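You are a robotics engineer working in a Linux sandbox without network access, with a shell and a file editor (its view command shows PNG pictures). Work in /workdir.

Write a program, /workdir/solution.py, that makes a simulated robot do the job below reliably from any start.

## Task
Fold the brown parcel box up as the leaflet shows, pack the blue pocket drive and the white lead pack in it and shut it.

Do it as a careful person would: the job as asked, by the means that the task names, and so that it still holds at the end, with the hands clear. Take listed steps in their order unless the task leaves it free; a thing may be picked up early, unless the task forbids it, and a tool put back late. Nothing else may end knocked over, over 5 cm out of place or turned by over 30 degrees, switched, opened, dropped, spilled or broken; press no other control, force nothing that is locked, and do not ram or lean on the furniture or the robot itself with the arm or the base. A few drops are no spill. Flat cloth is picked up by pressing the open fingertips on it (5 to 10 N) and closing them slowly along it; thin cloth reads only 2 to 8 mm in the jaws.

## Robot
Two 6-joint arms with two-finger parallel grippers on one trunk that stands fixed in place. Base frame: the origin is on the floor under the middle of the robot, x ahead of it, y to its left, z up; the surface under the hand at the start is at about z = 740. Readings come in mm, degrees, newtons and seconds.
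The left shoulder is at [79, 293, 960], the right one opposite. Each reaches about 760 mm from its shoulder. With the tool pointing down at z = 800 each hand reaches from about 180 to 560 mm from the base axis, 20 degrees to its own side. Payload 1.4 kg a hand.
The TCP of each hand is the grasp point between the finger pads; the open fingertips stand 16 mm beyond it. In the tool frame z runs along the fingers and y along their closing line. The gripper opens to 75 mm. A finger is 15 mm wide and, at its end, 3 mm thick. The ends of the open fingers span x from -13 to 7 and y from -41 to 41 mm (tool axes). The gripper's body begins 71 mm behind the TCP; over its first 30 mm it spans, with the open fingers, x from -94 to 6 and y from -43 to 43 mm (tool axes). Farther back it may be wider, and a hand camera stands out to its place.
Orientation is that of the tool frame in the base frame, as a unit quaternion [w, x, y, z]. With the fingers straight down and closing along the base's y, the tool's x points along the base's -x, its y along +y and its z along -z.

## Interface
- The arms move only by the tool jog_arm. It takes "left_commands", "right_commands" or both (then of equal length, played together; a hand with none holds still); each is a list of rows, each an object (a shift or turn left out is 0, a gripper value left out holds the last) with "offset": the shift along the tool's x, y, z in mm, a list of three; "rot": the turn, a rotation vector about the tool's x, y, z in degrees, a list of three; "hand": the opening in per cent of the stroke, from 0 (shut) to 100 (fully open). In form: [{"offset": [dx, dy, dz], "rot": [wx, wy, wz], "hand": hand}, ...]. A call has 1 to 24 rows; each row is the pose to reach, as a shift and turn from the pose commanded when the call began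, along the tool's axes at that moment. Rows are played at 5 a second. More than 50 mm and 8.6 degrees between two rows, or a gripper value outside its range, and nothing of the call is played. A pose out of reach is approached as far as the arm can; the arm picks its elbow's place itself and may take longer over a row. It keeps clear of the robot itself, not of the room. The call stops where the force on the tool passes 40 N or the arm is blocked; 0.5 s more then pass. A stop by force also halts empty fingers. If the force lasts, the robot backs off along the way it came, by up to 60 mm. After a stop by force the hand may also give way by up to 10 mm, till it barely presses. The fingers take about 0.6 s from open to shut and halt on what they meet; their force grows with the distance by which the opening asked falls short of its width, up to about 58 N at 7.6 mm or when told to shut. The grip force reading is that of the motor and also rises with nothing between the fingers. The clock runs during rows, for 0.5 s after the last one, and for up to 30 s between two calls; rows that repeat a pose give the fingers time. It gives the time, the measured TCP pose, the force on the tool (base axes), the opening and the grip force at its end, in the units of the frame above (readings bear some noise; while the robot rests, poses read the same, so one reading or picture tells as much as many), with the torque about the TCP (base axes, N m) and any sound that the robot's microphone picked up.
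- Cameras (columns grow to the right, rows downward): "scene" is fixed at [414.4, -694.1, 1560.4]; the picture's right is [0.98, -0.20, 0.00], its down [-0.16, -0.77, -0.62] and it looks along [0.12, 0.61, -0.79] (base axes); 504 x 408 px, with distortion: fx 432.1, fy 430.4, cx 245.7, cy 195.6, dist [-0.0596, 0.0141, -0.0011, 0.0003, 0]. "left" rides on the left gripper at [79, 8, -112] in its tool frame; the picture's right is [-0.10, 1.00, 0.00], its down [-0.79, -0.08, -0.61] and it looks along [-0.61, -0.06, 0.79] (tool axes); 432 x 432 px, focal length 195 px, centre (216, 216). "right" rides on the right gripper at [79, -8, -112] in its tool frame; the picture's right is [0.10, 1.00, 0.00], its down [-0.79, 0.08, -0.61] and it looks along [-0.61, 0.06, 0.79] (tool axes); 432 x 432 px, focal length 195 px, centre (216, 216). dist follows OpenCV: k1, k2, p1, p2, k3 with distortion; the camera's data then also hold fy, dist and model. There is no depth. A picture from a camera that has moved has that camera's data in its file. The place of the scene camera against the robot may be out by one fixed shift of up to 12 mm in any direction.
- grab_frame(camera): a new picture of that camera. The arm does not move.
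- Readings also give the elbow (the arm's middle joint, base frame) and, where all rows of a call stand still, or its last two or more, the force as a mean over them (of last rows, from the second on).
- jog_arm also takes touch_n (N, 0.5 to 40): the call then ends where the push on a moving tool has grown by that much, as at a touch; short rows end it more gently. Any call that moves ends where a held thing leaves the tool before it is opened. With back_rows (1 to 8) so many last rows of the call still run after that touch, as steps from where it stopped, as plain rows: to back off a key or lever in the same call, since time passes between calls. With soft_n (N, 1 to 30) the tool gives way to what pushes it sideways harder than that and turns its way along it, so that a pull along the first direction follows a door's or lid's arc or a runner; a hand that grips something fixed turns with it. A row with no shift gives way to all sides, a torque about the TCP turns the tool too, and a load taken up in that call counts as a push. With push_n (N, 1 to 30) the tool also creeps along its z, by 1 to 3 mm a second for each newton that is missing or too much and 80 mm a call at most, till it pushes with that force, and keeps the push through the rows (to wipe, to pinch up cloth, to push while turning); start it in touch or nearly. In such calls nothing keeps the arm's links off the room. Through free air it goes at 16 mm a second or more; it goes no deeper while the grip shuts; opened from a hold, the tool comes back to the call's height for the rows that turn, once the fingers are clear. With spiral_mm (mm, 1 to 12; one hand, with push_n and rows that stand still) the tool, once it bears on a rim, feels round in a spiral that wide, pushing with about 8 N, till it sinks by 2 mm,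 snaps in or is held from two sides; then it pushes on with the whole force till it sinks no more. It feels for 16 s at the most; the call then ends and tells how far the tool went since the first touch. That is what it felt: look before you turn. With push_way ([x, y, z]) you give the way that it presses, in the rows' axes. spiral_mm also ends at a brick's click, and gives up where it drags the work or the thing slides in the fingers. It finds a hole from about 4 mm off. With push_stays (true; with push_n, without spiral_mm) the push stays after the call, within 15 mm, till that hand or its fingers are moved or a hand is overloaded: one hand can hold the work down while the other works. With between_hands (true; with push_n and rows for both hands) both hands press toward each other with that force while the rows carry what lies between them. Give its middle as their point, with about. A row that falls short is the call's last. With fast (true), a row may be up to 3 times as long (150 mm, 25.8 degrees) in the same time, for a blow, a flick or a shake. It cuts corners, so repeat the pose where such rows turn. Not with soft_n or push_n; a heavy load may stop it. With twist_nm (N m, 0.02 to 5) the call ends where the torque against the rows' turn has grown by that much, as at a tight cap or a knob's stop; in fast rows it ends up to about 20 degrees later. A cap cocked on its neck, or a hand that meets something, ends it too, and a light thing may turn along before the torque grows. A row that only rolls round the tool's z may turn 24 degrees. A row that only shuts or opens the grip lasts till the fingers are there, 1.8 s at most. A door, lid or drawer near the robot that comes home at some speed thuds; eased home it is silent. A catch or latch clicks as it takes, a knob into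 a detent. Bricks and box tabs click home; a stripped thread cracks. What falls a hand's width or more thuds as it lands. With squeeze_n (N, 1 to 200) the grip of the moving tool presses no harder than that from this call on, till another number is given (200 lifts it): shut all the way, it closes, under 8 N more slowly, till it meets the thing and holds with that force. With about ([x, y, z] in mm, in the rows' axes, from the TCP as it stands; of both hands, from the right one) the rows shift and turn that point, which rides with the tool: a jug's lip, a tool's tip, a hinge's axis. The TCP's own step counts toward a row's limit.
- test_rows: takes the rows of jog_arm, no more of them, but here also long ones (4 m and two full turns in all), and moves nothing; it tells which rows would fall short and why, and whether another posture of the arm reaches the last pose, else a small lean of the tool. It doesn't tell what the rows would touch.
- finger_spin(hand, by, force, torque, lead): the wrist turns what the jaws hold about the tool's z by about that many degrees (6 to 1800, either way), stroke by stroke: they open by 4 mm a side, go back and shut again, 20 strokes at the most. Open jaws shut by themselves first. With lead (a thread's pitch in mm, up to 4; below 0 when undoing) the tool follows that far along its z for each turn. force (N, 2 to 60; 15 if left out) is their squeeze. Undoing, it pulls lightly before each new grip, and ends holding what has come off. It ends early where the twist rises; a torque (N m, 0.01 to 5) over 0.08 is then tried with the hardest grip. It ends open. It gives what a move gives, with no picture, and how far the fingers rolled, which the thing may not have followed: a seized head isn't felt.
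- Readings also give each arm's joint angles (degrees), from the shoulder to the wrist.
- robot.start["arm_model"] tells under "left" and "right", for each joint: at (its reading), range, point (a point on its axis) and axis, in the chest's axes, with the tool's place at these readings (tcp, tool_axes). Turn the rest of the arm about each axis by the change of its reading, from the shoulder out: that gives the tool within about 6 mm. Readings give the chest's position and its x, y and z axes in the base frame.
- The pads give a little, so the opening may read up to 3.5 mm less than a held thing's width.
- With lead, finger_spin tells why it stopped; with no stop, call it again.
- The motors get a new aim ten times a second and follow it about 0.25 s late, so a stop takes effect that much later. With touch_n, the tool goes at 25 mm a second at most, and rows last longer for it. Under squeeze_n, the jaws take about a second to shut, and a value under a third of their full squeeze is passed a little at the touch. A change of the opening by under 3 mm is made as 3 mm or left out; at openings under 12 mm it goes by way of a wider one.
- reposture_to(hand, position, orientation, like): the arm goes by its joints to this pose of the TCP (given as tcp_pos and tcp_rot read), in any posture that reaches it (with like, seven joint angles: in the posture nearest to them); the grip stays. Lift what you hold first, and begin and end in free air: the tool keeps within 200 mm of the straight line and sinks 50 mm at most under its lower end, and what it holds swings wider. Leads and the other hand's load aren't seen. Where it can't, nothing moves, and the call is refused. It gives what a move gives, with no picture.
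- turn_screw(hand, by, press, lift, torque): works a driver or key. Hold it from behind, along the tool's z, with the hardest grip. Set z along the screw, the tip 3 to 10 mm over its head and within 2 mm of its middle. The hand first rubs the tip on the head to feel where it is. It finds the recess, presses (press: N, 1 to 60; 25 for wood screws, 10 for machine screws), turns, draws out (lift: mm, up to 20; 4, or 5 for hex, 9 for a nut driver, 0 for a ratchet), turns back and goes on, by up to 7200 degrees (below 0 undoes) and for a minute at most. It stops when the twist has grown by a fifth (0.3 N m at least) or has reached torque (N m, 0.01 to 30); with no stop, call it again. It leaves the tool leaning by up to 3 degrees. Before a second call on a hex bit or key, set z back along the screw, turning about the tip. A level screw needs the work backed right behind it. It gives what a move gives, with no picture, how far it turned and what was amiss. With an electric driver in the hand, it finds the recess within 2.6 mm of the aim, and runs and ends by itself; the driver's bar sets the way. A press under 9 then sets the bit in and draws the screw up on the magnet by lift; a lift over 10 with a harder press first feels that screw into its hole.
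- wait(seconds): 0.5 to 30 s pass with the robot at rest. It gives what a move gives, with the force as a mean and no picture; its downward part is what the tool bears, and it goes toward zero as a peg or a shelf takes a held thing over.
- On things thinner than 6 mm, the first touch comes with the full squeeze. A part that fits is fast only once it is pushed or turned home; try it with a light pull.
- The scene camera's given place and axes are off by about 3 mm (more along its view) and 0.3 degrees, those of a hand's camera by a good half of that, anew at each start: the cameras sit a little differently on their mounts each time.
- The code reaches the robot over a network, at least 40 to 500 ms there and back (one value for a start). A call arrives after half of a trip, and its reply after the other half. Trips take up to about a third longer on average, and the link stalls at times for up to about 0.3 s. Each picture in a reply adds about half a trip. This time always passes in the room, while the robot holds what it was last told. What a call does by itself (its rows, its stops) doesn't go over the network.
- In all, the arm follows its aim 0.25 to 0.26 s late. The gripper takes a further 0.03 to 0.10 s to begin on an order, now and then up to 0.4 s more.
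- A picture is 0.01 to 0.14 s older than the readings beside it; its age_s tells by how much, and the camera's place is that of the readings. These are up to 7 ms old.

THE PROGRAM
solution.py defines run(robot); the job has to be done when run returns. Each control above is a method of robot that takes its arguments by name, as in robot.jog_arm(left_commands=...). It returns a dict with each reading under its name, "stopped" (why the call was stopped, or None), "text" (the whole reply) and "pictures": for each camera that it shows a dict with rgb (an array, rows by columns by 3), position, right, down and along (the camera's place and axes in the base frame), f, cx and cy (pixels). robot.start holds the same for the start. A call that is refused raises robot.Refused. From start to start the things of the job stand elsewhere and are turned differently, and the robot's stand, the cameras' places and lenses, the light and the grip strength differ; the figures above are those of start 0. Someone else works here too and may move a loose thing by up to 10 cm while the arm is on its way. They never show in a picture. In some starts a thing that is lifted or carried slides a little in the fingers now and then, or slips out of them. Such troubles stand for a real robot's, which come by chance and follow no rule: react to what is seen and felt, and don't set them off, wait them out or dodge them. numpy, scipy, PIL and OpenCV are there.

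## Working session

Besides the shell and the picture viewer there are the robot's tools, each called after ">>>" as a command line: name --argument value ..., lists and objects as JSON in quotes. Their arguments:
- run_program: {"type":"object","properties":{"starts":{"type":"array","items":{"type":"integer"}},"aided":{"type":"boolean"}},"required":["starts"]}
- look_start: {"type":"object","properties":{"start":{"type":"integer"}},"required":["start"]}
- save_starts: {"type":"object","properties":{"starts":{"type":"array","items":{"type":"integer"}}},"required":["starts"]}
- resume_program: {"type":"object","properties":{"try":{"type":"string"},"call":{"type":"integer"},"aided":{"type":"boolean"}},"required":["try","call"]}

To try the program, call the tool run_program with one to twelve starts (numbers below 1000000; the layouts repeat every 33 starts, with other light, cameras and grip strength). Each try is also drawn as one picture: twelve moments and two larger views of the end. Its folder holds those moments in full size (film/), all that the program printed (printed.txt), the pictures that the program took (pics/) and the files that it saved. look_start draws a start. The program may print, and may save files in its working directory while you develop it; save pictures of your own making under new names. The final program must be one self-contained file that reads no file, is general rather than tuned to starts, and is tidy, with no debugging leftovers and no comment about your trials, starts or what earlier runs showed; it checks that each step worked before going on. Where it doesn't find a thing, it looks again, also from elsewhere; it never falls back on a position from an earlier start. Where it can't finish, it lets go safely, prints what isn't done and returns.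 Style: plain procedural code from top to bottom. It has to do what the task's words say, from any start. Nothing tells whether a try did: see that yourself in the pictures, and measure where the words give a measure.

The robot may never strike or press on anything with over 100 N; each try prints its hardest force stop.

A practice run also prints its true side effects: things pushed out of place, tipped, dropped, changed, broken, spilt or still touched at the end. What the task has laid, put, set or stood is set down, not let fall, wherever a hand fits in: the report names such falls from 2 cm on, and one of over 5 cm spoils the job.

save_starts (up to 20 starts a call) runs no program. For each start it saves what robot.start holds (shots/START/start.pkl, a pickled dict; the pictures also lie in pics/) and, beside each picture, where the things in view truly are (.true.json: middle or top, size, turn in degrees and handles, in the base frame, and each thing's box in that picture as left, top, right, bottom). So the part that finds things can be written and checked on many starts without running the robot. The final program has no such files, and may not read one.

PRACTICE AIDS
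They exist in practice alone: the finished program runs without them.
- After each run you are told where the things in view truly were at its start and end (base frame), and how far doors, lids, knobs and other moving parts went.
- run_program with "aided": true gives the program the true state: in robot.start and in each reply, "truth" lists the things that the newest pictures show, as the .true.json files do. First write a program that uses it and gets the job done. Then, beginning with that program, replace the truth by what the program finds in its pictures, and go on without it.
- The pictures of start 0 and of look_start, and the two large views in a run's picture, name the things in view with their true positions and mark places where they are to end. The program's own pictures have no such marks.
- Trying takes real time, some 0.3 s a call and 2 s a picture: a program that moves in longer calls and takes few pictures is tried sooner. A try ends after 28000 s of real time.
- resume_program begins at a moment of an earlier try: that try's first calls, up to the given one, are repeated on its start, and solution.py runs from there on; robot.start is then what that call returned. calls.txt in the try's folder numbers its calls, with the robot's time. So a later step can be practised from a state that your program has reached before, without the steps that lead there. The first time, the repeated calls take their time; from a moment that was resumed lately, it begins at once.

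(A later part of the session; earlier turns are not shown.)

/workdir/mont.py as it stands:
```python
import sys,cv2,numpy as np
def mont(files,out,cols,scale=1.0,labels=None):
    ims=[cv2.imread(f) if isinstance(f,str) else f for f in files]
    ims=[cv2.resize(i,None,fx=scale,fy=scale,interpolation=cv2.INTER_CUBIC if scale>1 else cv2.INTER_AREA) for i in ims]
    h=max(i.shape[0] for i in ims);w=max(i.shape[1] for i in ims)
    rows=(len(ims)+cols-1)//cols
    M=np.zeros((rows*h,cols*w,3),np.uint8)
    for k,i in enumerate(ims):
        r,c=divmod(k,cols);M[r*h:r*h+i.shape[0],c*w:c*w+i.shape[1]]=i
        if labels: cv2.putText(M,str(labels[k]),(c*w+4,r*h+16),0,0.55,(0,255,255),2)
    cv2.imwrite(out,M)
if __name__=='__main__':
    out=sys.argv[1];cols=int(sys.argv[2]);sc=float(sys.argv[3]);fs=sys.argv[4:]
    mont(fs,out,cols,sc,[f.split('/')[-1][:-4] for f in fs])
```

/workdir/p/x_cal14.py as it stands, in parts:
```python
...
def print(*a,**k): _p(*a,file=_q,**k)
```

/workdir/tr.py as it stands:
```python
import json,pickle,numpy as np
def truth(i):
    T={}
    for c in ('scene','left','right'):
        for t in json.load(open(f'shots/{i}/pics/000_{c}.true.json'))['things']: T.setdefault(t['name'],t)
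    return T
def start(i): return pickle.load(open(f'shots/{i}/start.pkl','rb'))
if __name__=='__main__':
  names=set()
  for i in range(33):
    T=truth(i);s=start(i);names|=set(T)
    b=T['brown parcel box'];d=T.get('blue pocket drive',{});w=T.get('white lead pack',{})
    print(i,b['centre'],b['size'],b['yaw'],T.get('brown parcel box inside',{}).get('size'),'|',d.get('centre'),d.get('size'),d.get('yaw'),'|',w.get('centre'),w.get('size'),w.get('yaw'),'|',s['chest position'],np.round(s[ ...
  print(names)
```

```bash
cd /workdir; ls; wc -l p/*.py; cat b.sh; cat last.sh
```

```text
__pycache__
b.sh
cal.pkl
cal1.py
cal2.py
cal3.py
cal4.py
dry.py
geo.py
kin.py
last.sh
leaf.py
mont.py
ov.py
p
pics
runs
shots
solution.py
start0
tmpl.py
top.py
tr.py
v
z1.py
z2.py
  152 p/a_motion.py
  114 p/b_model.py
   19 p/e1.py
   25 p/e2.py
   29 p/x_cal14.py
   55 p/x_dev.py
  394 total
#!/bin/bash
cd /workdir; for f in "$@"; do cat p/$f.py; echo; echo; done > solution.py; python3 -m py_compile solution.py
#!/bin/bash
# last.sh cols scale glob : print out.txt of the last run and montage
cd /workdir; R=$(ls -dt runs/* | head -1); echo $R; cat $R/out.txt 2>/dev/null; tail -8 $R/printed.txt | cut -c1-300
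if [ -n "$1" ]; then python3 mont.py v/a.png $1 $2 $(ls $R/pics/*.png | grep -v /000_ | tail -${3:-12}); fi
```

```bash
cd /workdir; cat p/a_motion.py p/b_model.py
```

```text
import numpy as np
import cv2
from scipy.spatial.transform import Rotation
from scipy.optimize import least_squares

X, Y, Z = np.eye(3)
HANDS = ('left', 'right')
SIDE = {'left': 1.0, 'right': -1.0}
TABLE = 740.0
TIP = 16.0


class Failed(Exception):
    """A step that could not be done."""


def turn(axis, degrees):
    return cv2.Rodrigues(np.radians(degrees) * np.asarray(axis, float))[0]


def turn_vector(R):
    return np.degrees(Rotation.from_matrix(R).as_rotvec())


def frame(p=(0, 0, 0), R=np.eye(3)):
    T = np.eye(4)
    T[:3, :3], T[:3, 3] = R, p
    return T


def inv(T):
    return frame(-T[:3, :3].T @ T[:3, 3], T[:3, :3].T)


def at(T, points):
    return np.asarray(points, float) @ T[:3, :3].T + T[:3, 3]


def cross(a, b):
    return np.array([a[1] * b[2] - a[2] * b[1], a[2] * b[0] - a[0] * b[2], a[0] * b[1] - a[1] * b[0]])


def unit(v):
    return np.asarray(v, float) / np.linalg.norm(v)


def blend(A, B, t):
    R = A[:3, :3] @ turn(turn_vector(A[:3, :3].T @ B[:3, :3]), t)
    return frame(A[:3, 3] + t * (B[:3, 3] - A[:3, 3]), R)


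def apart(A, B):
    return np.linalg.norm(A[:3, 3] - B[:3, 3]), np.linalg.norm(turn_vector(A[:3, :3].T @ B[:3, :3]))


UPPER, FORE, WRIST, FORE_BEND = 264.0, 252.2, 74.0, 103.77
WRIST_IN_TOOL = np.array([-44.0, 0.0, -166.3])
LOW = np.array([-140.0, -88.0, 20.0, -88.0, -88.0, -118.0])
HIGH = np.array([140.0, 118.0, 175.0, 88.0, 88.0, 118.0])


def chain(hand, q):
    """Points and axes of the six joints, and the tool's pose."""
    swing = turn(Z, q[0])
    out, across = swing[:, 0], swing[:, 1]
    rise = np.radians([90 - q[1], FORE_BEND - q[1] - q[2], 90 - q[1] - q[2] - q[3]])
    links = np.outer(np.cos(rise), out) + np.outer(np.sin(rise), Z)
    base = np.array([60.0, 300.0 * SIDE[hand], 960.0])
    shoulder = base + 20 * out
    elbow = shoulder + UPPER * links[0]
    knuckle = elbow + FORE * links[1]
    wrist = knuckle + WRIST * links[2]
    B = np.column_stack([cross(across, links[2]), across, links[2]])
    R = B @ turn(X, q[4]) @ turn(Z, q[5])
    points = np.array([base, shoulder, elbow, knuckle, wrist, wrist])
    axes = np.array([Z, across, across, across, B[:, 0], R[:, 2]])
    return points, axes, frame(wrist - R @ WRIST_IN_TOOL, R)


def joints_for(hand, T):
    """Joint angles of a tool pose and their least distance from a limit (below 0: out of reach)."""
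    R = T[:3, :3]
    wrist = at(T, WRIST_IN_TOOL) - [60.0, 300.0 * SIDE[hand], 960.0]
    swing = np.arctan2(wrist[1], wrist[0])
    out = np.array([np.cos(swing), np.sin(swing), 0.0])
    across = np.array([-out[1], out[0], 0.0])
    lean = np.clip(R[:, 2] @ across, -0.9999, 0.9999)
    link = unit(R[:, 2] - lean * across)
    hinge = cross(across, link)
    knuckle = wrist - WRIST * link
    r, h = knuckle @ out - 20, knuckle[2]
    d = np.hypot(r, h)
    reach = min(d, UPPER + FORE - 0.01)
    up = np.degrees(np.arctan2(h, r) + np.arccos(np.clip((UPPER**2 + reach**2 - FORE**2) / (2 * UPPER * reach), -1, 1)))
    bend = np.degrees(np.arccos(np.clip((reach**2 - UPPER**2 - FORE**2) / (2 * UPPER * FORE), -1, 1)))
    pitch = (np.degrees(np.arctan2(link[2], link @ out)) + 270) % 360 - 270
    q1, q2 = 90 - up, bend + FORE_BEND - 90
    q = np.array([np.degrees(swing), q1, q2, 90 - q1 - q2 - pitch, -np.degrees(np.arcsin(lean)),
                  np.degrees(np.arctan2(-R[:, 1] @ hinge, R[:, 0] @ hinge))])
    return q, min((q - LOW).min(), (HIGH - q).min()) - (d - reach)


def read_pose(reply, hand):
    w, x, y, z = reply[hand + '_tcp_rot']
    return frame(reply[hand + '_tcp_pos'], Rotation.from_quat([x, y, z, w]).as_matrix())


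def read_joints(reply, hand):
    j, s = reply[hand + '_joint angles'], SIDE[hand]
    return np.array([-s * j[0], j[1], j[3], j[4], s * (90 - j[5]), -s * j[6]])


def tool_axes(pointing, back):
    """Tool axes from the way the fingers point and the rough way of the camera's side."""
    z = unit(pointing)
    x = unit(np.asarray(back, float) - z * (z @ back))
    return np.column_stack([x, cross(z, x), z])


# What is fitted for each arm: joint offsets, shift and tilt of its mount, turn and shift of its camera.
ARM_MEAN = np.array([0, 0.5, 0, 0, 0, 0] + [0, 0, -2] + [0, -1.0] + [0, 0, 0] + [0, 0, 0], float)
ARM_SPREAD = np.array([1.5, 1, 1, 3, 3, 3] + [10, 6, 4] + [0.3, 0.4] + [0.2] * 3 + [1.5] * 3, float)
SAG = np.array([0.03, 0.03, 0.06, 0.2, 0.38, 0.12])
PLAY = np.array([0.0, 0.0, 0.0, 0.1, 0.12, 0.2])


def joint_errors(hand, q, fit):
    """True minus read joint angles: offsets, and sag and play under the arm's weight."""
    points, axes, T = chain(hand, q)
    centres = np.array([points[0], (points[1] + points[2]) / 2, (points[2] + points[3]) / 2,
                        (points[3] + points[4]) / 2, at(T, (-44, 0, -150)), at(T, (-35, 0, -85))])
    weights = np.triu(np.tile([0.0, 14.7, 9.8, 4.9, 3.9, 6.9], (6, 1)))
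    lever = (weights @ centres - weights.sum(1)[:, None] * points) / 1000
    torque = lever[:, 0] * axes[:, 1] - lever[:, 1] * axes[:, 0]
    return fit[:6] + SAG * torque + PLAY * np.tanh(torque / 0.05)


def mount(hand, fit):
    base = np.array([60.0, 300.0 * SIDE[hand], 960.0])
    return frame(base + fit[6:9], turn((*fit[9:11], 0), 1)) @ frame(-base)


def true_pose(hand, read, fit):
    q = joints_for(hand, read)[0]
    return mount(hand, fit) @ chain(hand, q + joint_errors(hand, q, fit))[2]


def command_for(hand, wanted, fit):
    """The pose to command for a true pose, and its distance from the joints' limits."""
    q, margin = joints_for(hand, inv(mount(hand, fit)) @ wanted)
    q = q - joint_errors(hand, q, fit)
    return chain(hand, q)[2], min((q - LOW).min(), (HIGH - q).min(), margin if q[2] < LOW[2] else 99)
# The blank in its own frame: x across, y from the front wall to the lid, z up from the card's mid-plane.
CARD = 3.0
HALF_X, HALF_Y, WALL, EAR_Y, LID_Y, FLAP_Y, WING_X = 84.0, 81.6, 49.0, 78.3, 130.6, 283.5, 79.4


def both_halves(half):
    return half + [(-x, y) for x, y in half[::-1]]


def list_panels():
    """name: (parent, point on the crease, crease axis, outline), parents first."""
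    panels = {
        'base': (None, None, None, both_halves([(84, -81.6), (84, 81.6)])),
        'front': ('base', (0, -81.6), -X, both_halves([(84, -130.6), (84, -81.6)])),
        'top': ('front', (0, -130.6), -X, both_halves([(81, -137.3), (81, -130.6)])),
        'inner': ('top', (0, -137.3), -X, both_halves([(28.3, -184), (31.3, -187), (60.8, -187), (63.8, -184),
                                                       (78.1, -184), (81, -137.3)])),
        'back': ('base', (0, 81.6), X, both_halves([(84, 81.6), (84, 130.6)])),
        'lid': ('back', (0, 130.6), X, both_halves([(79.4, 130.6), (79.4, 283.5)])),
        'flap': ('lid', (0, 283.5), X, both_halves([(75, 283.5), (62, 323.5)])),
    }
    for s, mark in ((1, '+'), (-1, '-')):
        shapes = {
            'side': ('base', (84, 0), -s * Y, [(84, -78.3), (133, -78.3), (133, 78.3), (84, 78.3)]),
            'fear': ('side' + mark, (0, -78.3), -X, [(87.4, -137.8), (120.5, -137.8), (131.1, -119.8),
                                                     (131.1, -78.3), (87.4, -78.3)]),
            'bear': ('side' + mark, (0, 78.3), X, [(87.4, 78.3), (131.1, 78.3), (131.1, 115.3), (120.8, 134.5),
                                                   (87.4, 134.5)]),
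            'wing': ('lid', (79.4, 0), -s * Y, [(79.4, 137), (92, 141.6), (103.3, 152.7), (120, 179.5), (120, 261),
                                                (79.4, 277)]),
        }
        for name, (parent, point, axis, outline) in shapes.items():
            panels[name + mark] = (parent, (s * point[0], point[1]), axis, [(s * x, y) for x, y in outline[::s]])
    return panels


PANELS = list_panels()
SLOTS = [[(s * x, y) for x, y in [(28.4, -78.2), (28.4, -72.5), (63.6, -72.5), (63.6, -78.2)][::s]] for s in (1, -1)]


def panel_frames(angles):
    """Each panel's frame in the box's frame, for crease angles in degrees (0 is flat)."""
    frames = {}
    for name, (parent, point, axis, _) in PANELS.items():
        if parent is None:
            frames[name] = frame((0, 0, CARD / 2))
        else:
            R, p = turn(axis, angles.get(name, 0.0)), np.array([*point, 0.0])
            frames[name] = frames[parent] @ frame(p - R @ p, R)
    return frames


def edge_samples(step):
    """Points along all cut edges and slots: panel number, point, outward normal."""
    owner, points, normals = [], [], []
    for k, (name, panel) in enumerate(PANELS.items()):
        for outline in [panel[3]] + (SLOTS if name == 'base' else []):
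            corners = np.array([(x, y, 0.0) for x, y in outline])
            for a, b in zip(corners, np.roll(corners, -1, 0)):
                n = int(np.linalg.norm(b - a) / step + 0.3)
                for i in range(n):
                    owner.append(k)
                    points.append(a + (b - a) * (i + 0.5) / n)
                    normals.append(np.cross(unit(b - a), Z))
    return np.array(owner), np.array(points), np.array(normals)


def inside_outline(points, outline):
    x, y = points[:, 0], points[:, 1]
    inside = np.zeros(len(points), bool)
    for (x0, y0), (x1, y1) in zip(outline, outline[1:] + outline[:1]):
        if y0 != y1:
            inside ^= ((y0 > y) != (y1 > y)) & (x < x0 + (y - y0) * (x1 - x0) / (y1 - y0))
    return inside


def first_hit(eye, points, frames):
    """How far along each ray from the eye (1 is at its point) the box is first met; inf where it is missed."""
    nearest = np.full(len(points), np.inf)
    for name, F in frames.items():
        back = inv(F)
        e, p = at(back, eye), at(back, points)
        slope = np.where(np.abs(p[:, 2] - e[2]) < 1e-9, 1e-9, p[:, 2] - e[2])
        for face in (-CARD / 2, CARD / 2):
            t = (face - e[2]) / slope
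            hit = e + t[:, None] * (p - e)
            met = (t > 0) & inside_outline(hit, PANELS[name][3])
            if name == 'base':
                for slot in SLOTS:
                    met &= ~inside_outline(hit, slot)
            nearest = np.where(met, np.minimum(nearest, t), nearest)
    return nearest


def camera_pose(picture):
    u, _, vt = np.linalg.svd(np.column_stack([picture['right'], picture['down'], picture['along']]))
    return frame(picture['position'], u @ vt)


def pixels(picture, points):
    """Pixel places of points given in the camera's frame."""
    depth = np.maximum(points[..., 2], 1.0)
    x, y = points[..., 0] / depth, points[..., 1] / depth
    if 'dist' in picture:
        k1, k2, p1, p2, k3 = picture['dist']
        r = np.minimum(x * x + y * y, 1.5)
        g = 1 + k1 * r + k2 * r**2 + k3 * r**3
        x, y = x * g + 2 * p1 * x * y + p2 * (r + 2 * x * x), y * g + p1 * (r + 2 * y * y) + 2 * p2 * x * y
    return np.stack([picture['f'] * x + picture['cx'], picture.get('fy', picture['f']) * y + picture['cy']], -1)


def sample(image, uv):
    uv = uv.astype(np.float32)
    return cv2.remap(image, uv[..., 0], uv[..., 1], cv2.INTER_LINEAR, borderMode=cv2.BORDER_CONSTANT)
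```

```bash
cd /workdir; cat p/x_dev.py p/x_cal14.py p/e2.py; cat dry.py
```

```text
import pickle
S={}
def begin(robot):
    S.update(robot=robot,last=robot.start,cmd={h:read_pose(robot.start,h) for h in HANDS},grip={h:100. for h in HANDS},log=[])
def rows(h,poses,grips):
    C=inv(S['cmd'][h]);out=[]
    for T,g in zip(poses,grips):
        D=C@T
        out.append({'offset':D[:3,3].tolist(),'rot':turn_vector(D[:3,:3]).tolist(),'hand':float(g)})
    return out
def play(paths,grips={},**kw):
    n=max(len(p) for p in paths.values())
    for k in range(0,n,24):
        args={};ends={}
        for h,p in paths.items():
            p=list(p)+[p[-1]]*(n-len(p));g=grips.get(h,S['grip'][h])
            g=list(g)+[g[-1]]*(n-len(g)) if np.ndim(g) else [g]*n
            args[h+'_commands']=rows(h,p[k:k+24],g[k:k+24]);ends[h]=(p[k:k+24][-1],g[k:k+24][-1])
        r=S['robot'].jog_arm(**args,**kw);S['last']=r
        odd=[l for l in r['text'].split('\n') if 'reach' in l or 'stopped' in l or 'sound' in l or 'heard' in l]
        if odd: print('  !!',r['time_s'],odd)
        for h in paths:
            S['cmd'][h],S['grip'][h]=ends[h]
            if r['stopped'] or 'out of reach' in r['text']: S['cmd'][h]=read_pose(r,h)
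        if r['stopped']: break
    return r
def line(A,B,mm=40,deg=8):
    d,a=apart(A,B);n=int(max(1,np.ceil(d/mm),np.ceil(a/deg)))
    return [blend(A,B,(i+1)/n) for i in range(n)]
def jline(h,A,B,mm=45,deg=8):
    qa,_=joints_for(h,A);qb,m=joints_for(h,B)
    if m<0: print('  unreachable',h,qb.round(),m)
    n=1
    while True:
        P=[A]+[chain(h,qa+(qb-qa)*(i+1)/n)[2] for i in range(n)]
        if all(d<=mm and a<=deg for d,a in (apart(u,v) for u,v in zip(P,P[1:]))): return P[1:]
        n+=1
def go(h,T,grip=None,**kw):
    p=jline(h,S['cmd'][h],T)
    return play({h:p+[p[-1]]},{h:grip} if grip is not None else {},**kw)
def slide(h,T,mm=10,deg=4,grip=None,**kw):
    p=line(S['cmd'][h],T,mm,deg)
    return play({h:p+[p[-1]]},{h:grip} if grip is not None else {},**kw)
def snap(cam,tag=''):
    r=S['robot'].grab_frame(camera=cam)
    S['log'].append(dict(cam=cam,tag=tag,pic=r['pictures'][cam],last={k:v for k,v in S['last'].items() if k not in('pictures',)},cmd=dict(S['cmd']),truth=r.get('truth')))
    return r['pictures'][cam]
def dump():
    pickle.dump(S['log'],open('log.pkl','wb'))
def thing(n,r=None):
    for t in (r or S['last'])['truth']:
        if t['name']==n: return t
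def box_true(r=None):
    t=thing('brown parcel box',r)
    return frame([t['centre'][0],t['centre'][1],740],turn(Z,t['yaw']))
FIT={'left':np.array([1.84, 0.5, -0.23, -1.1, 5.52, 2.01, -7.23, 3.35, -1.92, 0.23, -1.23, -0.16, 0.08, 0.11, -0.8, 0.99, -1.77]),
'right':np.array([0.38, 0.75, 0.05, 2.88, 1.69, 4.57, 13.4, -1.03, -1.8, 0.07, -1.14, -0.15, -0.15, -0.07, -0.31, -1.05, -2.59])}
def to_true(h,T): return true_pose(h,T,FIT[h])
def to_cmd(h,T):
    C,m=command_for(h,T,FIT[h])
    if m<0: print('  UNREACH',h,joints_for(h,T)[0].round(),m)
    return C
def tipT(p,R,off=(0,0,TIP)): return frame(np.asarray(p,float)-R@np.array(off,float),R)
def tgo(h,T,grip=None): return go(h,to_cmd(h,T),grip)
def tpath(h,Ts,mm=10,deg=4):
    out=[];A=S['cmd'][h]
    for T in Ts:
        C=to_cmd(h,T);out+=line(A,C,mm,deg);A=C
    return out+[out[-1]]
def trun(h,Ts,mm=10,deg=4,grip=None,**kw): return play({h:tpath(h,Ts,mm,deg)},{h:grip} if grip is not None else {},**kw)
SHORT={'right side':'side+','left side':'side-','right front ear':'fear+','left front ear':'fear-','right back ear':'bear+','left back ear':'bear-','front wall':'front','wall top':'top','inner wall':'inner','back wall':'back','lid':'lid','lid flap':'flap','right lid wing':'wing+','left lid wing':'wing-'}
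def angles_true(r=None):
    return {SHORT[t['name'][17:]]:t['now'] for t in (r or S['last'])['truth'] if 'now' in t}
def rep(tag,h,B,off=(0,0,TIP)):
    r=S['last'];T=to_true(h,read_pose(r,h));C=to_true(h,S['cmd'][h]);b=thing('brown parcel box')
    print(tag,h[0],'tip',at(inv(B)@T,off).round(1),'cmd',at(inv(B)@C,off).round(1),'F',(B[:3,:3].T@r[h+'_contact_force']).round(1),'gap',r[h+'_finger_gap'],b and (*b['centre'],b['yaw'],b['tilt']),{k:v for k,v in angles_true().items() if abs(v)>1})
np.set_printoptions(suppress=True,linewidth=200)
import sys
class Quiet:
    def __init__(s): s.f=open('out.txt','w')
    def write(s,t): s.f.write(t);s.f.flush()
    def flush(s): pass
_q=Quiet();_p=print
def print(*a,**k): _p(*a,file=_q,**k)
def run(robot):
    begin(robot);B=box_true();R0=B[:3,:3];h='right'
    P=lambda x,y,z:at(B,[x,y,z])
    Rt=lambda a:R0@turn(Y,-a)@tool_axes(-Z,Y)
    s=np.sign((R0.T@Rt(0))[0,1])
    inner=lambda g:(-3,-s*g/2,TIP)
    tgo(h,tipT(P(76,0,30),Rt(-3),inner(63)),84)
    for top in (30,45):
        trun(h,[tipT(P(76,0,8),Rt(-3),inner(63))],grip=84)
        trun(h,[tipT(P(76,0,-7),Rt(-3),inner(63))]);rep('down',h,B,inner(63))
        trun(h,[tipT(P(76,0,-7),Rt(-3),inner(56))]*2,grip=0,squeeze_n=14);rep('squeeze',h,B,inner(56));print(S['last'][h+'_grasp_force'])
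        trun(h,[tipT(P(76,0,-7-a/10),Rt(a),inner(56)) for a in np.arange(4,top+1,7)],deg=8);rep('rot',h,B,inner(56))
        snap(h)
        trun(h,[tipT(P(76,0,-4),Rt(top),inner(75))]*3,grip=100);rep('open',h,B,inner(75))
        trun(h,[tipT(P(74,0,10),Rt(-3),inner(75))]);rep('up',h,B,inner(75))
        B=box_true()
    snap(h)
    trun(h,[tipT(P(78,0,-6),Rt(-3),inner(75))]);rep('down',h,B,inner(75))
    for g in (55,45,35,25,15,8,3):
        trun(h,[tipT(P(80,0,-6),Rt(8),inner(g))]*2,grip=g/.75,squeeze_n=20);rep('close',h,B,inner(g))
    snap(h)
    trun(h,[tipT(P(80,0,-2),Rt(0),inner(60))]*4,grip=80);rep('open',h,B,inner(60))
    snap(h);snap('scene')
    S['last']=robot.wait(seconds=10);rep('wait',h,B,inner(60))
    dump()
import sys,os,pickle,copy,importlib.util,numpy as np
from tr import start,truth
from scipy.spatial.transform import Rotation
os.makedirs('/tmp/dry',exist_ok=True)
i=int(sys.argv[1]);st=start(i);st['truth']=list(truth(i).values())
spec=importlib.util.spec_from_file_location('sol','/workdir/solution.py');os.chdir('/tmp/dry')
M=importlib.util.module_from_spec(spec);spec.loader.exec_module(M)
class Robot:
    class Refused(Exception): pass
    def __init__(s):
        s.start=st;s.r=dict(st);s.T={h:M.read_pose(st,h) for h in M.HANDS};s.t=0;s.n=0
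    def reply(s):
        for h,T in s.T.items():
            x,y,z,w=Rotation.from_matrix(T[:3,:3]).as_quat();s.r[h+'_tcp_pos']=T[:3,3].tolist();s.r[h+'_tcp_rot']=[w,x,y,z]
        s.r['text']='';s.r['time_s']=s.t;s.n+=1;return dict(s.r)
    def jog_arm(s,**k):
        for h in M.HANDS:
            rows=k.get(h+'_commands')
            if not rows: continue
            assert len(rows)<=24;A=s.T[h];prev=A
            for r in rows:
                T=A@M.frame(r['offset'],M.turn(r['rot'],1));d,a=M.apart(prev,T);assert d<=50 and a<=8.6,(d,a);prev=T
                q,m=M.joints_for(h,T)
                if m<0: print('DRY reach',s.n,h,q.round(),round(m))
                if T[0,3]>600: print('DRY far',s.n,h,T[:3,3].round())
            s.T[h]=prev;s.r[h+'_finger_gap']=rows[-1]['hand']*.75;n=len(rows)
        s.t+=n*.2+.7;return s.reply()
    def grab_frame(s,camera): return s.reply()
    def wait(s,seconds): s.t+=seconds;return s.reply()
R=Robot()
if hasattr(M,'RESUME') and M.RESUME: R.T=dict(M.RESUME['cmd']);R.start=R.reply()
M.run(R);print('dry: calls',R.n,'time',round(R.t));os.system('grep -i unreach out.txt | head')
```

```bash
cd /workdir; ls runs; ls start0/pics; cat cal1.py cal4.py; python3 - <<'E'
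from tr import *
import json
t=truth(14)
for k,v in t.items(): print(k,json.dumps(v)[:400])
E
```

```text
003_start0
004_start14
004_start7
005_start14
006_start14
007_start14
008_start14
009_start14
010_start14
011_start14
000_left.json
000_left.png
000_right.json
000_right.png
000_scene.json
000_scene.png
import sys,pickle,cv2,numpy as np
for f in ('a_motion','b_model'): exec(open(f'p/{f}.py').read())
from mont import mont
OWN,PTS,NRM=edge_samples(4.)
NAMES=list(PANELS)
def silhouette(pic,V,frames):
    "V: box->camera. returns sample idx, local pts, uv, normal"
    F=np.array([frames[n] for n in NAMES])[OWN]
    tf=lambda P:np.einsum('nij,nj->ni',F[:,:3,:3],P)+F[:,:3,3]
    px=lambda P:pixels(pic,at(V,tf(P)))
    uv=px(PTS);t=px(PTS+np.cross(Z,NRM))-uv;n=np.stack([t[:,1],-t[:,0]],1);n/=np.linalg.norm(n,axis=1)[:,None]+1e-9
    n*=np.sign(((px(PTS+NRM)-uv)*n).sum(1))[:,None]
    face=np.sign(((px(PTS+Z)-uv)*n).sum(1))
    P=PTS+face[:,None]*Z*CARD/2
    uv=px(P);eye=inv(V)[:3,3];W=tf(P);C=at(V,W)
    outc=C+np.column_stack([n,0*face])*(C[:,2:]/pic['f'])*2.5
    ok=(C[:,2]>20)&np.isinf(first_hit(eye,at(inv(V),outc),frames))&(uv>6).all(1)&(uv<np.array(pic['rgb'].shape[1::-1])-7).all(1)
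    return np.nonzero(ok)[0],P[ok],uv[ok],n[ok]
def find(pic,uv,n,rng):
    im=pic['rgb'].astype(np.float32)
    s=np.arange(-rng-3,rng+3.01,.5)
    prof=sample(im,uv[:,None]+s[None,:,None]*n[:,None])
    c=(prof[...,0]-prof[...,1])/(prof.sum(-1)+20)*3
    ins=(c[:,:-12]+c[:,1:-11]+c[:,2:-10])/3;outs=(c[:,12:]+c[:,11:-1]+c[:,10:-2])/3
    g=(c[:,4:-8]-c[:,8:-4])
    sc=np.where((ins>.1)&(ins<.45)&(outs<-.12),g*(1-.3*np.abs(s[6:-6])/rng),0)
    k=sc.argmax(1);i=np.arange(len(k));ok=sc[i,k]>.05
    lin=prof[...,0]-prof[...,1]
    w=np.stack([lin[i,k+j] for j in range(13)],1)
    a=w[:,:3].mean(1);b=w[:,-3:].mean(1)
    fr=np.clip((w-b[:,None])/(a-b+1e-6)[:,None],0,1).sum(1)
    d=s[k]+(fr-.5)*.5
    return d,ok
def fit(pic,V0,frames,wr=1/5.,wt=1/15.):
    x=np.zeros(6)
    mk=lambda x:frame(x[3:],turn(x[:3],1))@V0
    for rng in (25,16,10,6,3,3):
        V=mk(x);idx,P,uv,n=silhouette(pic,V,frames);d,ok=find(pic,uv,n,rng)
        W=P[ok]+Z*1.5;tg=(uv+d[:,None]*n)[ok];n=n[ok]
        res=lambda x:np.concatenate([((pixels(pic,at(mk(x),W))-tg)*n).sum(1),x[:3]*wr,x[3:]*wt])
        r=least_squares(res,x,loss='cauchy',f_scale=max(rng/6,.6));x=r.x
    return mk(x),r,idx[ok],P[ok],tg,n
if __name__=='__main__':
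  out=[]
  for run in sys.argv[1:]:
    L=pickle.load(open(run+'/log.pkl','rb'))
    t=[t for t in L[0]['last']['truth'] if t['name']=='brown parcel box'][0]
    B=frame([*t['centre'][:2],740],turn(Z,t['yaw']));fr=panel_frames({});ims=[]
    for e in L:
        pic=e['pic'];C=camera_pose(pic);V,r,idx,P,tg,n=fit(pic,inv(C)@B,fr)
        Ct=B@inv(V);h=e['cam'];T=read_pose(e['last'],h);Tt=Ct@inv(C)@T
        cov=np.linalg.inv(r.jac.T@r.jac)*.25
        rms=np.sqrt(np.mean(np.minimum(r.fun[:-6]**2,4)))
        print(h[0],len(idx),'rms %.2f'%rms,'dp',(Tt[:3,3]-T[:3,3]).round(1),'dr',turn_vector(Tt[:3,:3]@T[:3,:3].T).round(1),'cmd',(T[:3,3]-e['cmd'][h][:3,3]).round(1),round(apart(T,e['cmd'][h])[1],1))
        out.append(dict(run=run,h=h,V=V,B=B,C=C,T=T,Tt=Tt,q=read_joints(e['last'],h),cov=cov,idx=idx,P=P,tg=tg,n=n,rms=rms,cmd=e['cmd'][h],pic=pic,last=e['last']))
  pickle.dump(out,open('cal.pkl','wb'))
import sys,pickle,cv2,numpy as np
for f in ('a_motion','b_model'): exec(open(f'p/{f}.py').read())
np.set_printoptions(suppress=True,linewidth=200,precision=2)
D=pickle.load(open('cal.pkl','rb'))
for g in sorted({(d['run'],d['h']) for d in D}):
    G=[d for d in D if (d['run'],d['h'])==g]
    for d in G:
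        w,U=np.linalg.eigh(d['cov']+np.diag([.1**2]*3+[.5**2]*3));d['W']=(U/np.sqrt(w)).T
    def res(x):
        r=[]
        for d in G:
            C=true_pose(d['h'],d['T'],x)@inv(d['T'])@d['C']@frame(x[14:17],turn(x[11:14],1));E=inv(C)@d['B']@inv(d['V'])
            r.append(d['W']@np.r_[turn_vector(E[:3,:3]),E[:3,3]])
        return np.r_[np.concatenate(r),(x-ARM_MEAN)/ARM_SPREAD]
    r=least_squares(res,ARM_MEAN,loss='soft_l1',f_scale=2,x_scale=ARM_SPREAD);print(g,round(r.cost),r.x.round(2).tolist())
brown parcel box {"name": "brown parcel box", "centre": [457.0, -95.0, 741.0], "size": [168.0, 163.0, 3.0], "yaw": -170.0, "tilt": 0, "foot_top_z": [740.0, 743.0], "box": [238, 164, 346, 246]}
blue pocket drive {"name": "blue pocket drive", "centre": [451.0, 251.0, 748.0], "size": [98.0, 54.0, 17.0], "yaw": 68.0, "tilt": 0, "foot_top_z": [740.0, 757.0]}
brown parcel box inside {"name": "brown parcel box inside", "top": [458.0, -97.0, 743.0], "size": [141.0, 126.0], "yaw": -170.0}
white lead pack {"name": "white lead pack", "centre": [299.0, 215.0, 750.0], "size": [100.0, 50.0, 20.0], "yaw": -19.0, "tilt": 0, "foot_top_z": [740.0, 760.0], "box": [165, 105, 209, 127]}
brown parcel box right side {"name": "brown parcel box right side", "centre": [350.0, -114.0, 741.0], "moves": "turns", "axis": [-0.17, 0.99, 0.0], "pivot": [375.0, -110.0, 741.0], "now": 0.0, "shut_open": [90.0, 0.0], "box": [217, 190, 273, 254]}
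brown parcel box right front ear {"name": "brown parcel box right front ear", "centre": [332.0, -8.0, 741.0], "handles": [[333.0, 15.0, 741.0]], "moves": "turns", "axis": [0.99, 0.17, 0.0], "pivot": [337.0, -37.0, 741.0], "now": -0.0, "shut_open": [90.0, 0.0], "box": [211, 171, 237, 196]}
brown parcel box front wall {"name": "brown parcel box front wall", "centre": [439.0, 9.0, 741.0], "moves": "turns", "axis": [0.99, 0.17, 0.0], "pivot": [444.0, -15.0, 741.0], "now": -0.0, "shut_open": [90.0, 0.0], "box": [228, 149, 306, 189]}
brown parcel box right back ear {"name": "brown parcel box right back ear", "centre": [368.0, -218.0, 741.0], "handles": [[376.0, -238.0, 741.0]], "moves": "turns", "axis": [-0.99, -0.17, 0.0], "pivot": [363.0, -191.0, 741.0], "now": 0.0, "shut_open": [90.0, 0.0], "box": [251, 245, 285, 275]}
brown parcel box wall top {"name": "brown parcel box wall top", "centre": [435.0, 37.0, 741.0], "moves": "turns", "axis": [0.99, 0.17, 0.0], "pivot": [435.0, 33.0, 741.0], "now": -0.0, "shut_open": [90.0, 0.0], "box": [228, 147, 294, 172]}
brown parcel box inner wall {"name": "brown parcel box inner wall", "centre": [430.0, 64.0, 741.0], "handles": [[427.0, 80.0, 741.0]], "moves": "turns", "axis": [0.99, 0.17, 0.0], "pivot": [434.0, 40.0, 741.0], "now": 0.0, "shut_open": [90.0, 0.0], "box": [221, 134, 292, 170]}
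brown parcel box back wall {"name": "brown parcel box back wall", "centre": [475.0, -200.0, 741.0], "moves": "turns", "axis": [-0.99, -0.17, 0.0], "pivot": [471.0, -176.0, 741.0], "now": -0.0, "shut_open": [90.0, 0.0], "box": [273, 216, 359, 266]}
brown parcel box left side {"name": "brown parcel box left side", "centre": [565.0, -77.0, 741.0], "moves": "turns", "axis": [0.17, -0.99, 0.0], "pivot": [540.0, -81.0, 741.0], "now": 0.0, "shut_open": [90.0, 0.0], "box": [307, 158, 365, 215]}
brown parcel box left front ear {"name": "brown parcel box left front ear", "centre": [546.0, 29.0, 741.0], "handles": [[533.0, 50.0, 741.0]], "moves": "turns", "axis": [0.99, 0.17, 0.0], "pivot": [552.0, 0.0, 741.0], "now": -0.0, "shut_open": [90.0, 0.0], "box": [295, 142, 324, 164]}
brown parcel box right lid wing {"name": "brown parcel box right lid wing", "centre": [396.0, -320.0, 741.0], "handles": [[384.0, -333.0, 741.0]], "moves": "turns", "axis": [-0.17, 0.99, 0.0], "pivot": [414.0, -313.0, 741.0], "now": 0.0, "shut_open": [90.0, 0.0], "box": [280, 267, 327, 332]}
brown parcel box left back ear {"name": "brown parcel box left back ear", "centre": [582.0, -181.0, 741.0], "handles": [[576.0, -204.0, 741.0]], "moves": "turns", "axis": [-0.99, -0.17, 0.0], "pivot": [578.0, -154.0, 741.0], "now": 0.0, "shut_open": [90.0, 0.0], "box": [346, 208, 375, 235]}
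brown parcel box lid {"name": "brown parcel box lid", "centre": [493.0, -300.0, 741.0], "moves": "turns", "axis": [-0.99, -0.17, 0.0], "pivot": [480.0, -224.0, 741.0], "now": 0.0, "shut_open": [90.0, 0.0], "box": [287, 235, 403, 333]}
```

View /workdir/start0/pics/000_scene.png

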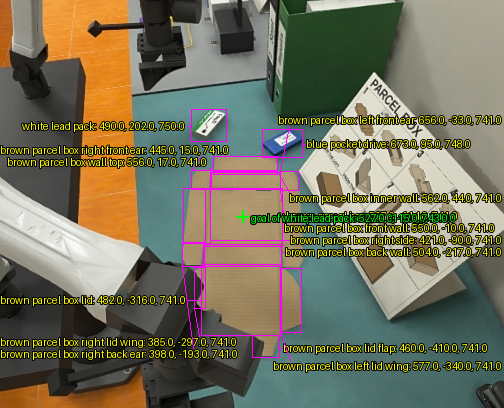

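```bash
cd /workdir; ls -la v pics | head -50; cat leaf.py; cat runs/011_start14/out.txt; tail -30 runs/011_start14/printed.txt
```

```text
pics:
total 8
drwxr-xr-x 2 agent agent 4096 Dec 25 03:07 .
drwxr-xr-x 9 agent agent 4096 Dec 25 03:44 ..

v:
total 11592
drwxr-xr-x 2 agent agent    4096 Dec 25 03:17 .
drwxr-xr-x 9 agent agent    4096 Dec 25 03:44 ..
-rw-r--r-- 1 agent agent 1198467 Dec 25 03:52 a.png
-rw-r--r-- 1 agent agent 3734578 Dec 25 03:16 b.png
-rw-r--r-- 1 agent agent 2747931 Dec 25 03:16 c.png
-rw-r--r-- 1 agent agent 1793232 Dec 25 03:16 d.png
-rw-r--r-- 1 agent agent 1317208 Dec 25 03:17 l15.png
-rw-r--r-- 1 agent agent 1062871 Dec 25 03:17 l31.png
import cv2,numpy as np
def rect(i,pts,out):
    im=cv2.imread(f'shots/{i}/pics/000_scene.png')
    H=cv2.getPerspectiveTransform(np.float32(pts),np.float32([[0,0],[1400,0],[1400,1000],[0,1000]]))
    cv2.imwrite(out,cv2.warpPerspective(im,H,(1400,1000),flags=cv2.INTER_LANCZOS4))
rect(15,[[1835-1512,-18],[2010-1512+5,80],[1932-1512,232],[1787-1512,112]],'v/l15.png')
rect(31,[[1803-1512,468-408],[1963-1512,515-408],[1912-1512,640-408],[1767-1512,576-408]],'v/l31.png')
down r tip [76.9  2.2  0.5] cmd [76.4  0.3 -7.1] F [ 0.2 -0.3 25.2] gap 62.8 (457.0, -95.0, 741.0, -170.0, 0) {}
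squeeze r tip [78.5  2.8  0.4] cmd [76.4  0.3 -7.1] F [ 3.7 -2.3 20.6] gap 54.7 (456.0, -96.0, 741.0, -170.0, 0) {}
11.2
rot r tip [78.4  3.3 -0.9] cmd [76.1  0.1 -9.5] F [-2.9 -1.3  9.7] gap 43.0 (456.0, -96.0, 741.0, -170.0, 0) {'side+': 7.7}
open r tip [86.4  3.6  3.4] cmd [76.1  0.1 -4. ] F [5.6 1.1 4.5] gap 74.7 (453.0, -96.0, 741.0, -170.0, 0) {'side+': 7.7}
up r tip [75.2  0.8  9.3] cmd [74.4  0.3  9.9] F [-4.8 -2.3 -2.1] gap 75.1 (456.0, -96.0, 741.0, -170.0, 0) {'side+': 7.7}
down r tip [77.4  1.2  0.4] cmd [76.4  0.3 -7.1] F [ 1.3 -0.9 21.9] gap 64.3 (456.0, -96.0, 741.0, -170.0, 0) {'side+': 7.7}
squeeze r tip [79.7  2.   0. ] cmd [76.4  0.3 -7.1] F [ 3.2 -3.9 21.1] gap 55.1 (453.0, -96.0, 741.0, -170.0, 0) {'side+': 7.7}
10.2
  UNREACH right [ 31.  77.  43.  97. -13. -73.] -2.0479805724663436
  !! 21.3 ['stopped in row 7 (right hand): the force on the tool passed its limit at 48 N (the readings are from after the stop); the commanded pose is now the measured one']
rot r tip [53.  -2.5 -1.3] cmd [53.  -2.5 -1.3] F [ 1.8 -0.4  1.8] gap 43.7 (482.0, -93.0, 741.0, -175.0, 0) {'side+': 14.6}
  UNREACH right [ 31.  87.  23. 113. -15. -75.] -14.117339827995053
  UNREACH right [ 31.  87.  23. 113. -15. -75.] -14.117339827995053
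  UNREACH right [ 31.  87.  23. 113. -15. -75.] -14.117339827995053
  !! 22.9 ['stopped in row 2 (right hand): the force on the tool passed its limit at 40 N (the readings are from after the stop); the commanded pose is now the measured one']
open r tip [47.5 -4.8  2.1] cmd [47.5 -4.8  2.1] F [8.9 3.1 4.7] gap 71.5 (494.0, -90.0, 741.0, -175.0, 0) {'side+': 11.9}
up r tip [74.8  2.1  7.1] cmd [74.4  0.3  9.9] F [-2.1 -1.2 -0.8] gap 75.1 (483.0, -94.0, 741.0, -173.0, 0) {'side+': 11.9}
down r tip [91.7  6.6 -0.3] cmd [78.4  0.3 -6.1] F [10.5 -4.5 27.4] gap 74.2 (491.0, -96.0, 749.0, -175.0, 5) {'side+': 5.3, 'back': 1.7}
close r tip [91.5  5.6  0.3] cmd [80.1  0.2 -6. ] F [ 1.  -4.2 16.5] gap 54.7 (491.0, -96.0, 749.0, -175.0, 5) {'side+': 5.3, 'back': 1.6}
close r tip [91.8  5.5  0.6] cmd [80.1  0.2 -6. ] F [ 1.7 -3.3 13.8] gap 44.3 (490.0, -96.0, 749.0, -174.0, 5) {'side+': 5.3, 'back': 1.6}
close r tip [92.1  5.8  0.6] cmd [80.1  0.2 -6. ] F [ 0.4 -4.3 16.4] gap 34.7 (490.0, -96.0, 749.0, -174.0, 5) {'side+': 5.3, 'back': 1.6}
close r tip [92.4  5.5  0.8] cmd [80.1  0.2 -6. ] F [ 4.3 -0.5 13.1] gap 24.3 (490.0, -95.0, 749.0, -174.0, 5) {'side+': 5.2, 'back': 1.6}
close r tip [92.8  5.7  0.8] cmd [80.1  0.2 -6. ] F [-0.2 -4.6 12.8] gap 14.8 (489.0, -95.0, 749.0, -174.0, 5) {'side+': 5.2, 'back': 1.6}
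close r tip [93.4  5.9  0.7] cmd [80.1  0.2 -6. ] F [ 4.  -1.7 11.6] gap 7.7 (489.0, -95.0, 749.0, -174.0, 5) {'side+': 5.2, 'back': 1.6}
close r tip [93.6  5.9  0.5] cmd [80.1  0.2 -6. ] F [ 5.2 -1.4 12.6] gap 2.3 (489.0, -95.0, 749.0, -174.0, 5) {'side+': 5.2, 'back': 1.5}
open r tip [93.4  5.9  1.3] cmd [80.8  0.6 -2.1] F [ 1.6 -2.7 13.3] gap 59.8 (489.0, -95.0, 749.0, -174.0, 5) {'side+': 5.2, 'back': 1.5}
wait r tip [93.3  6.   1.3] cmd [80.8  0.6 -2.1] F [ 2.3 -3.4 13.7] gap 59.8 (489.0, -95.0, 749.0, -174.0, 5) {'side+': 5.2, 'back': 1.5}
```

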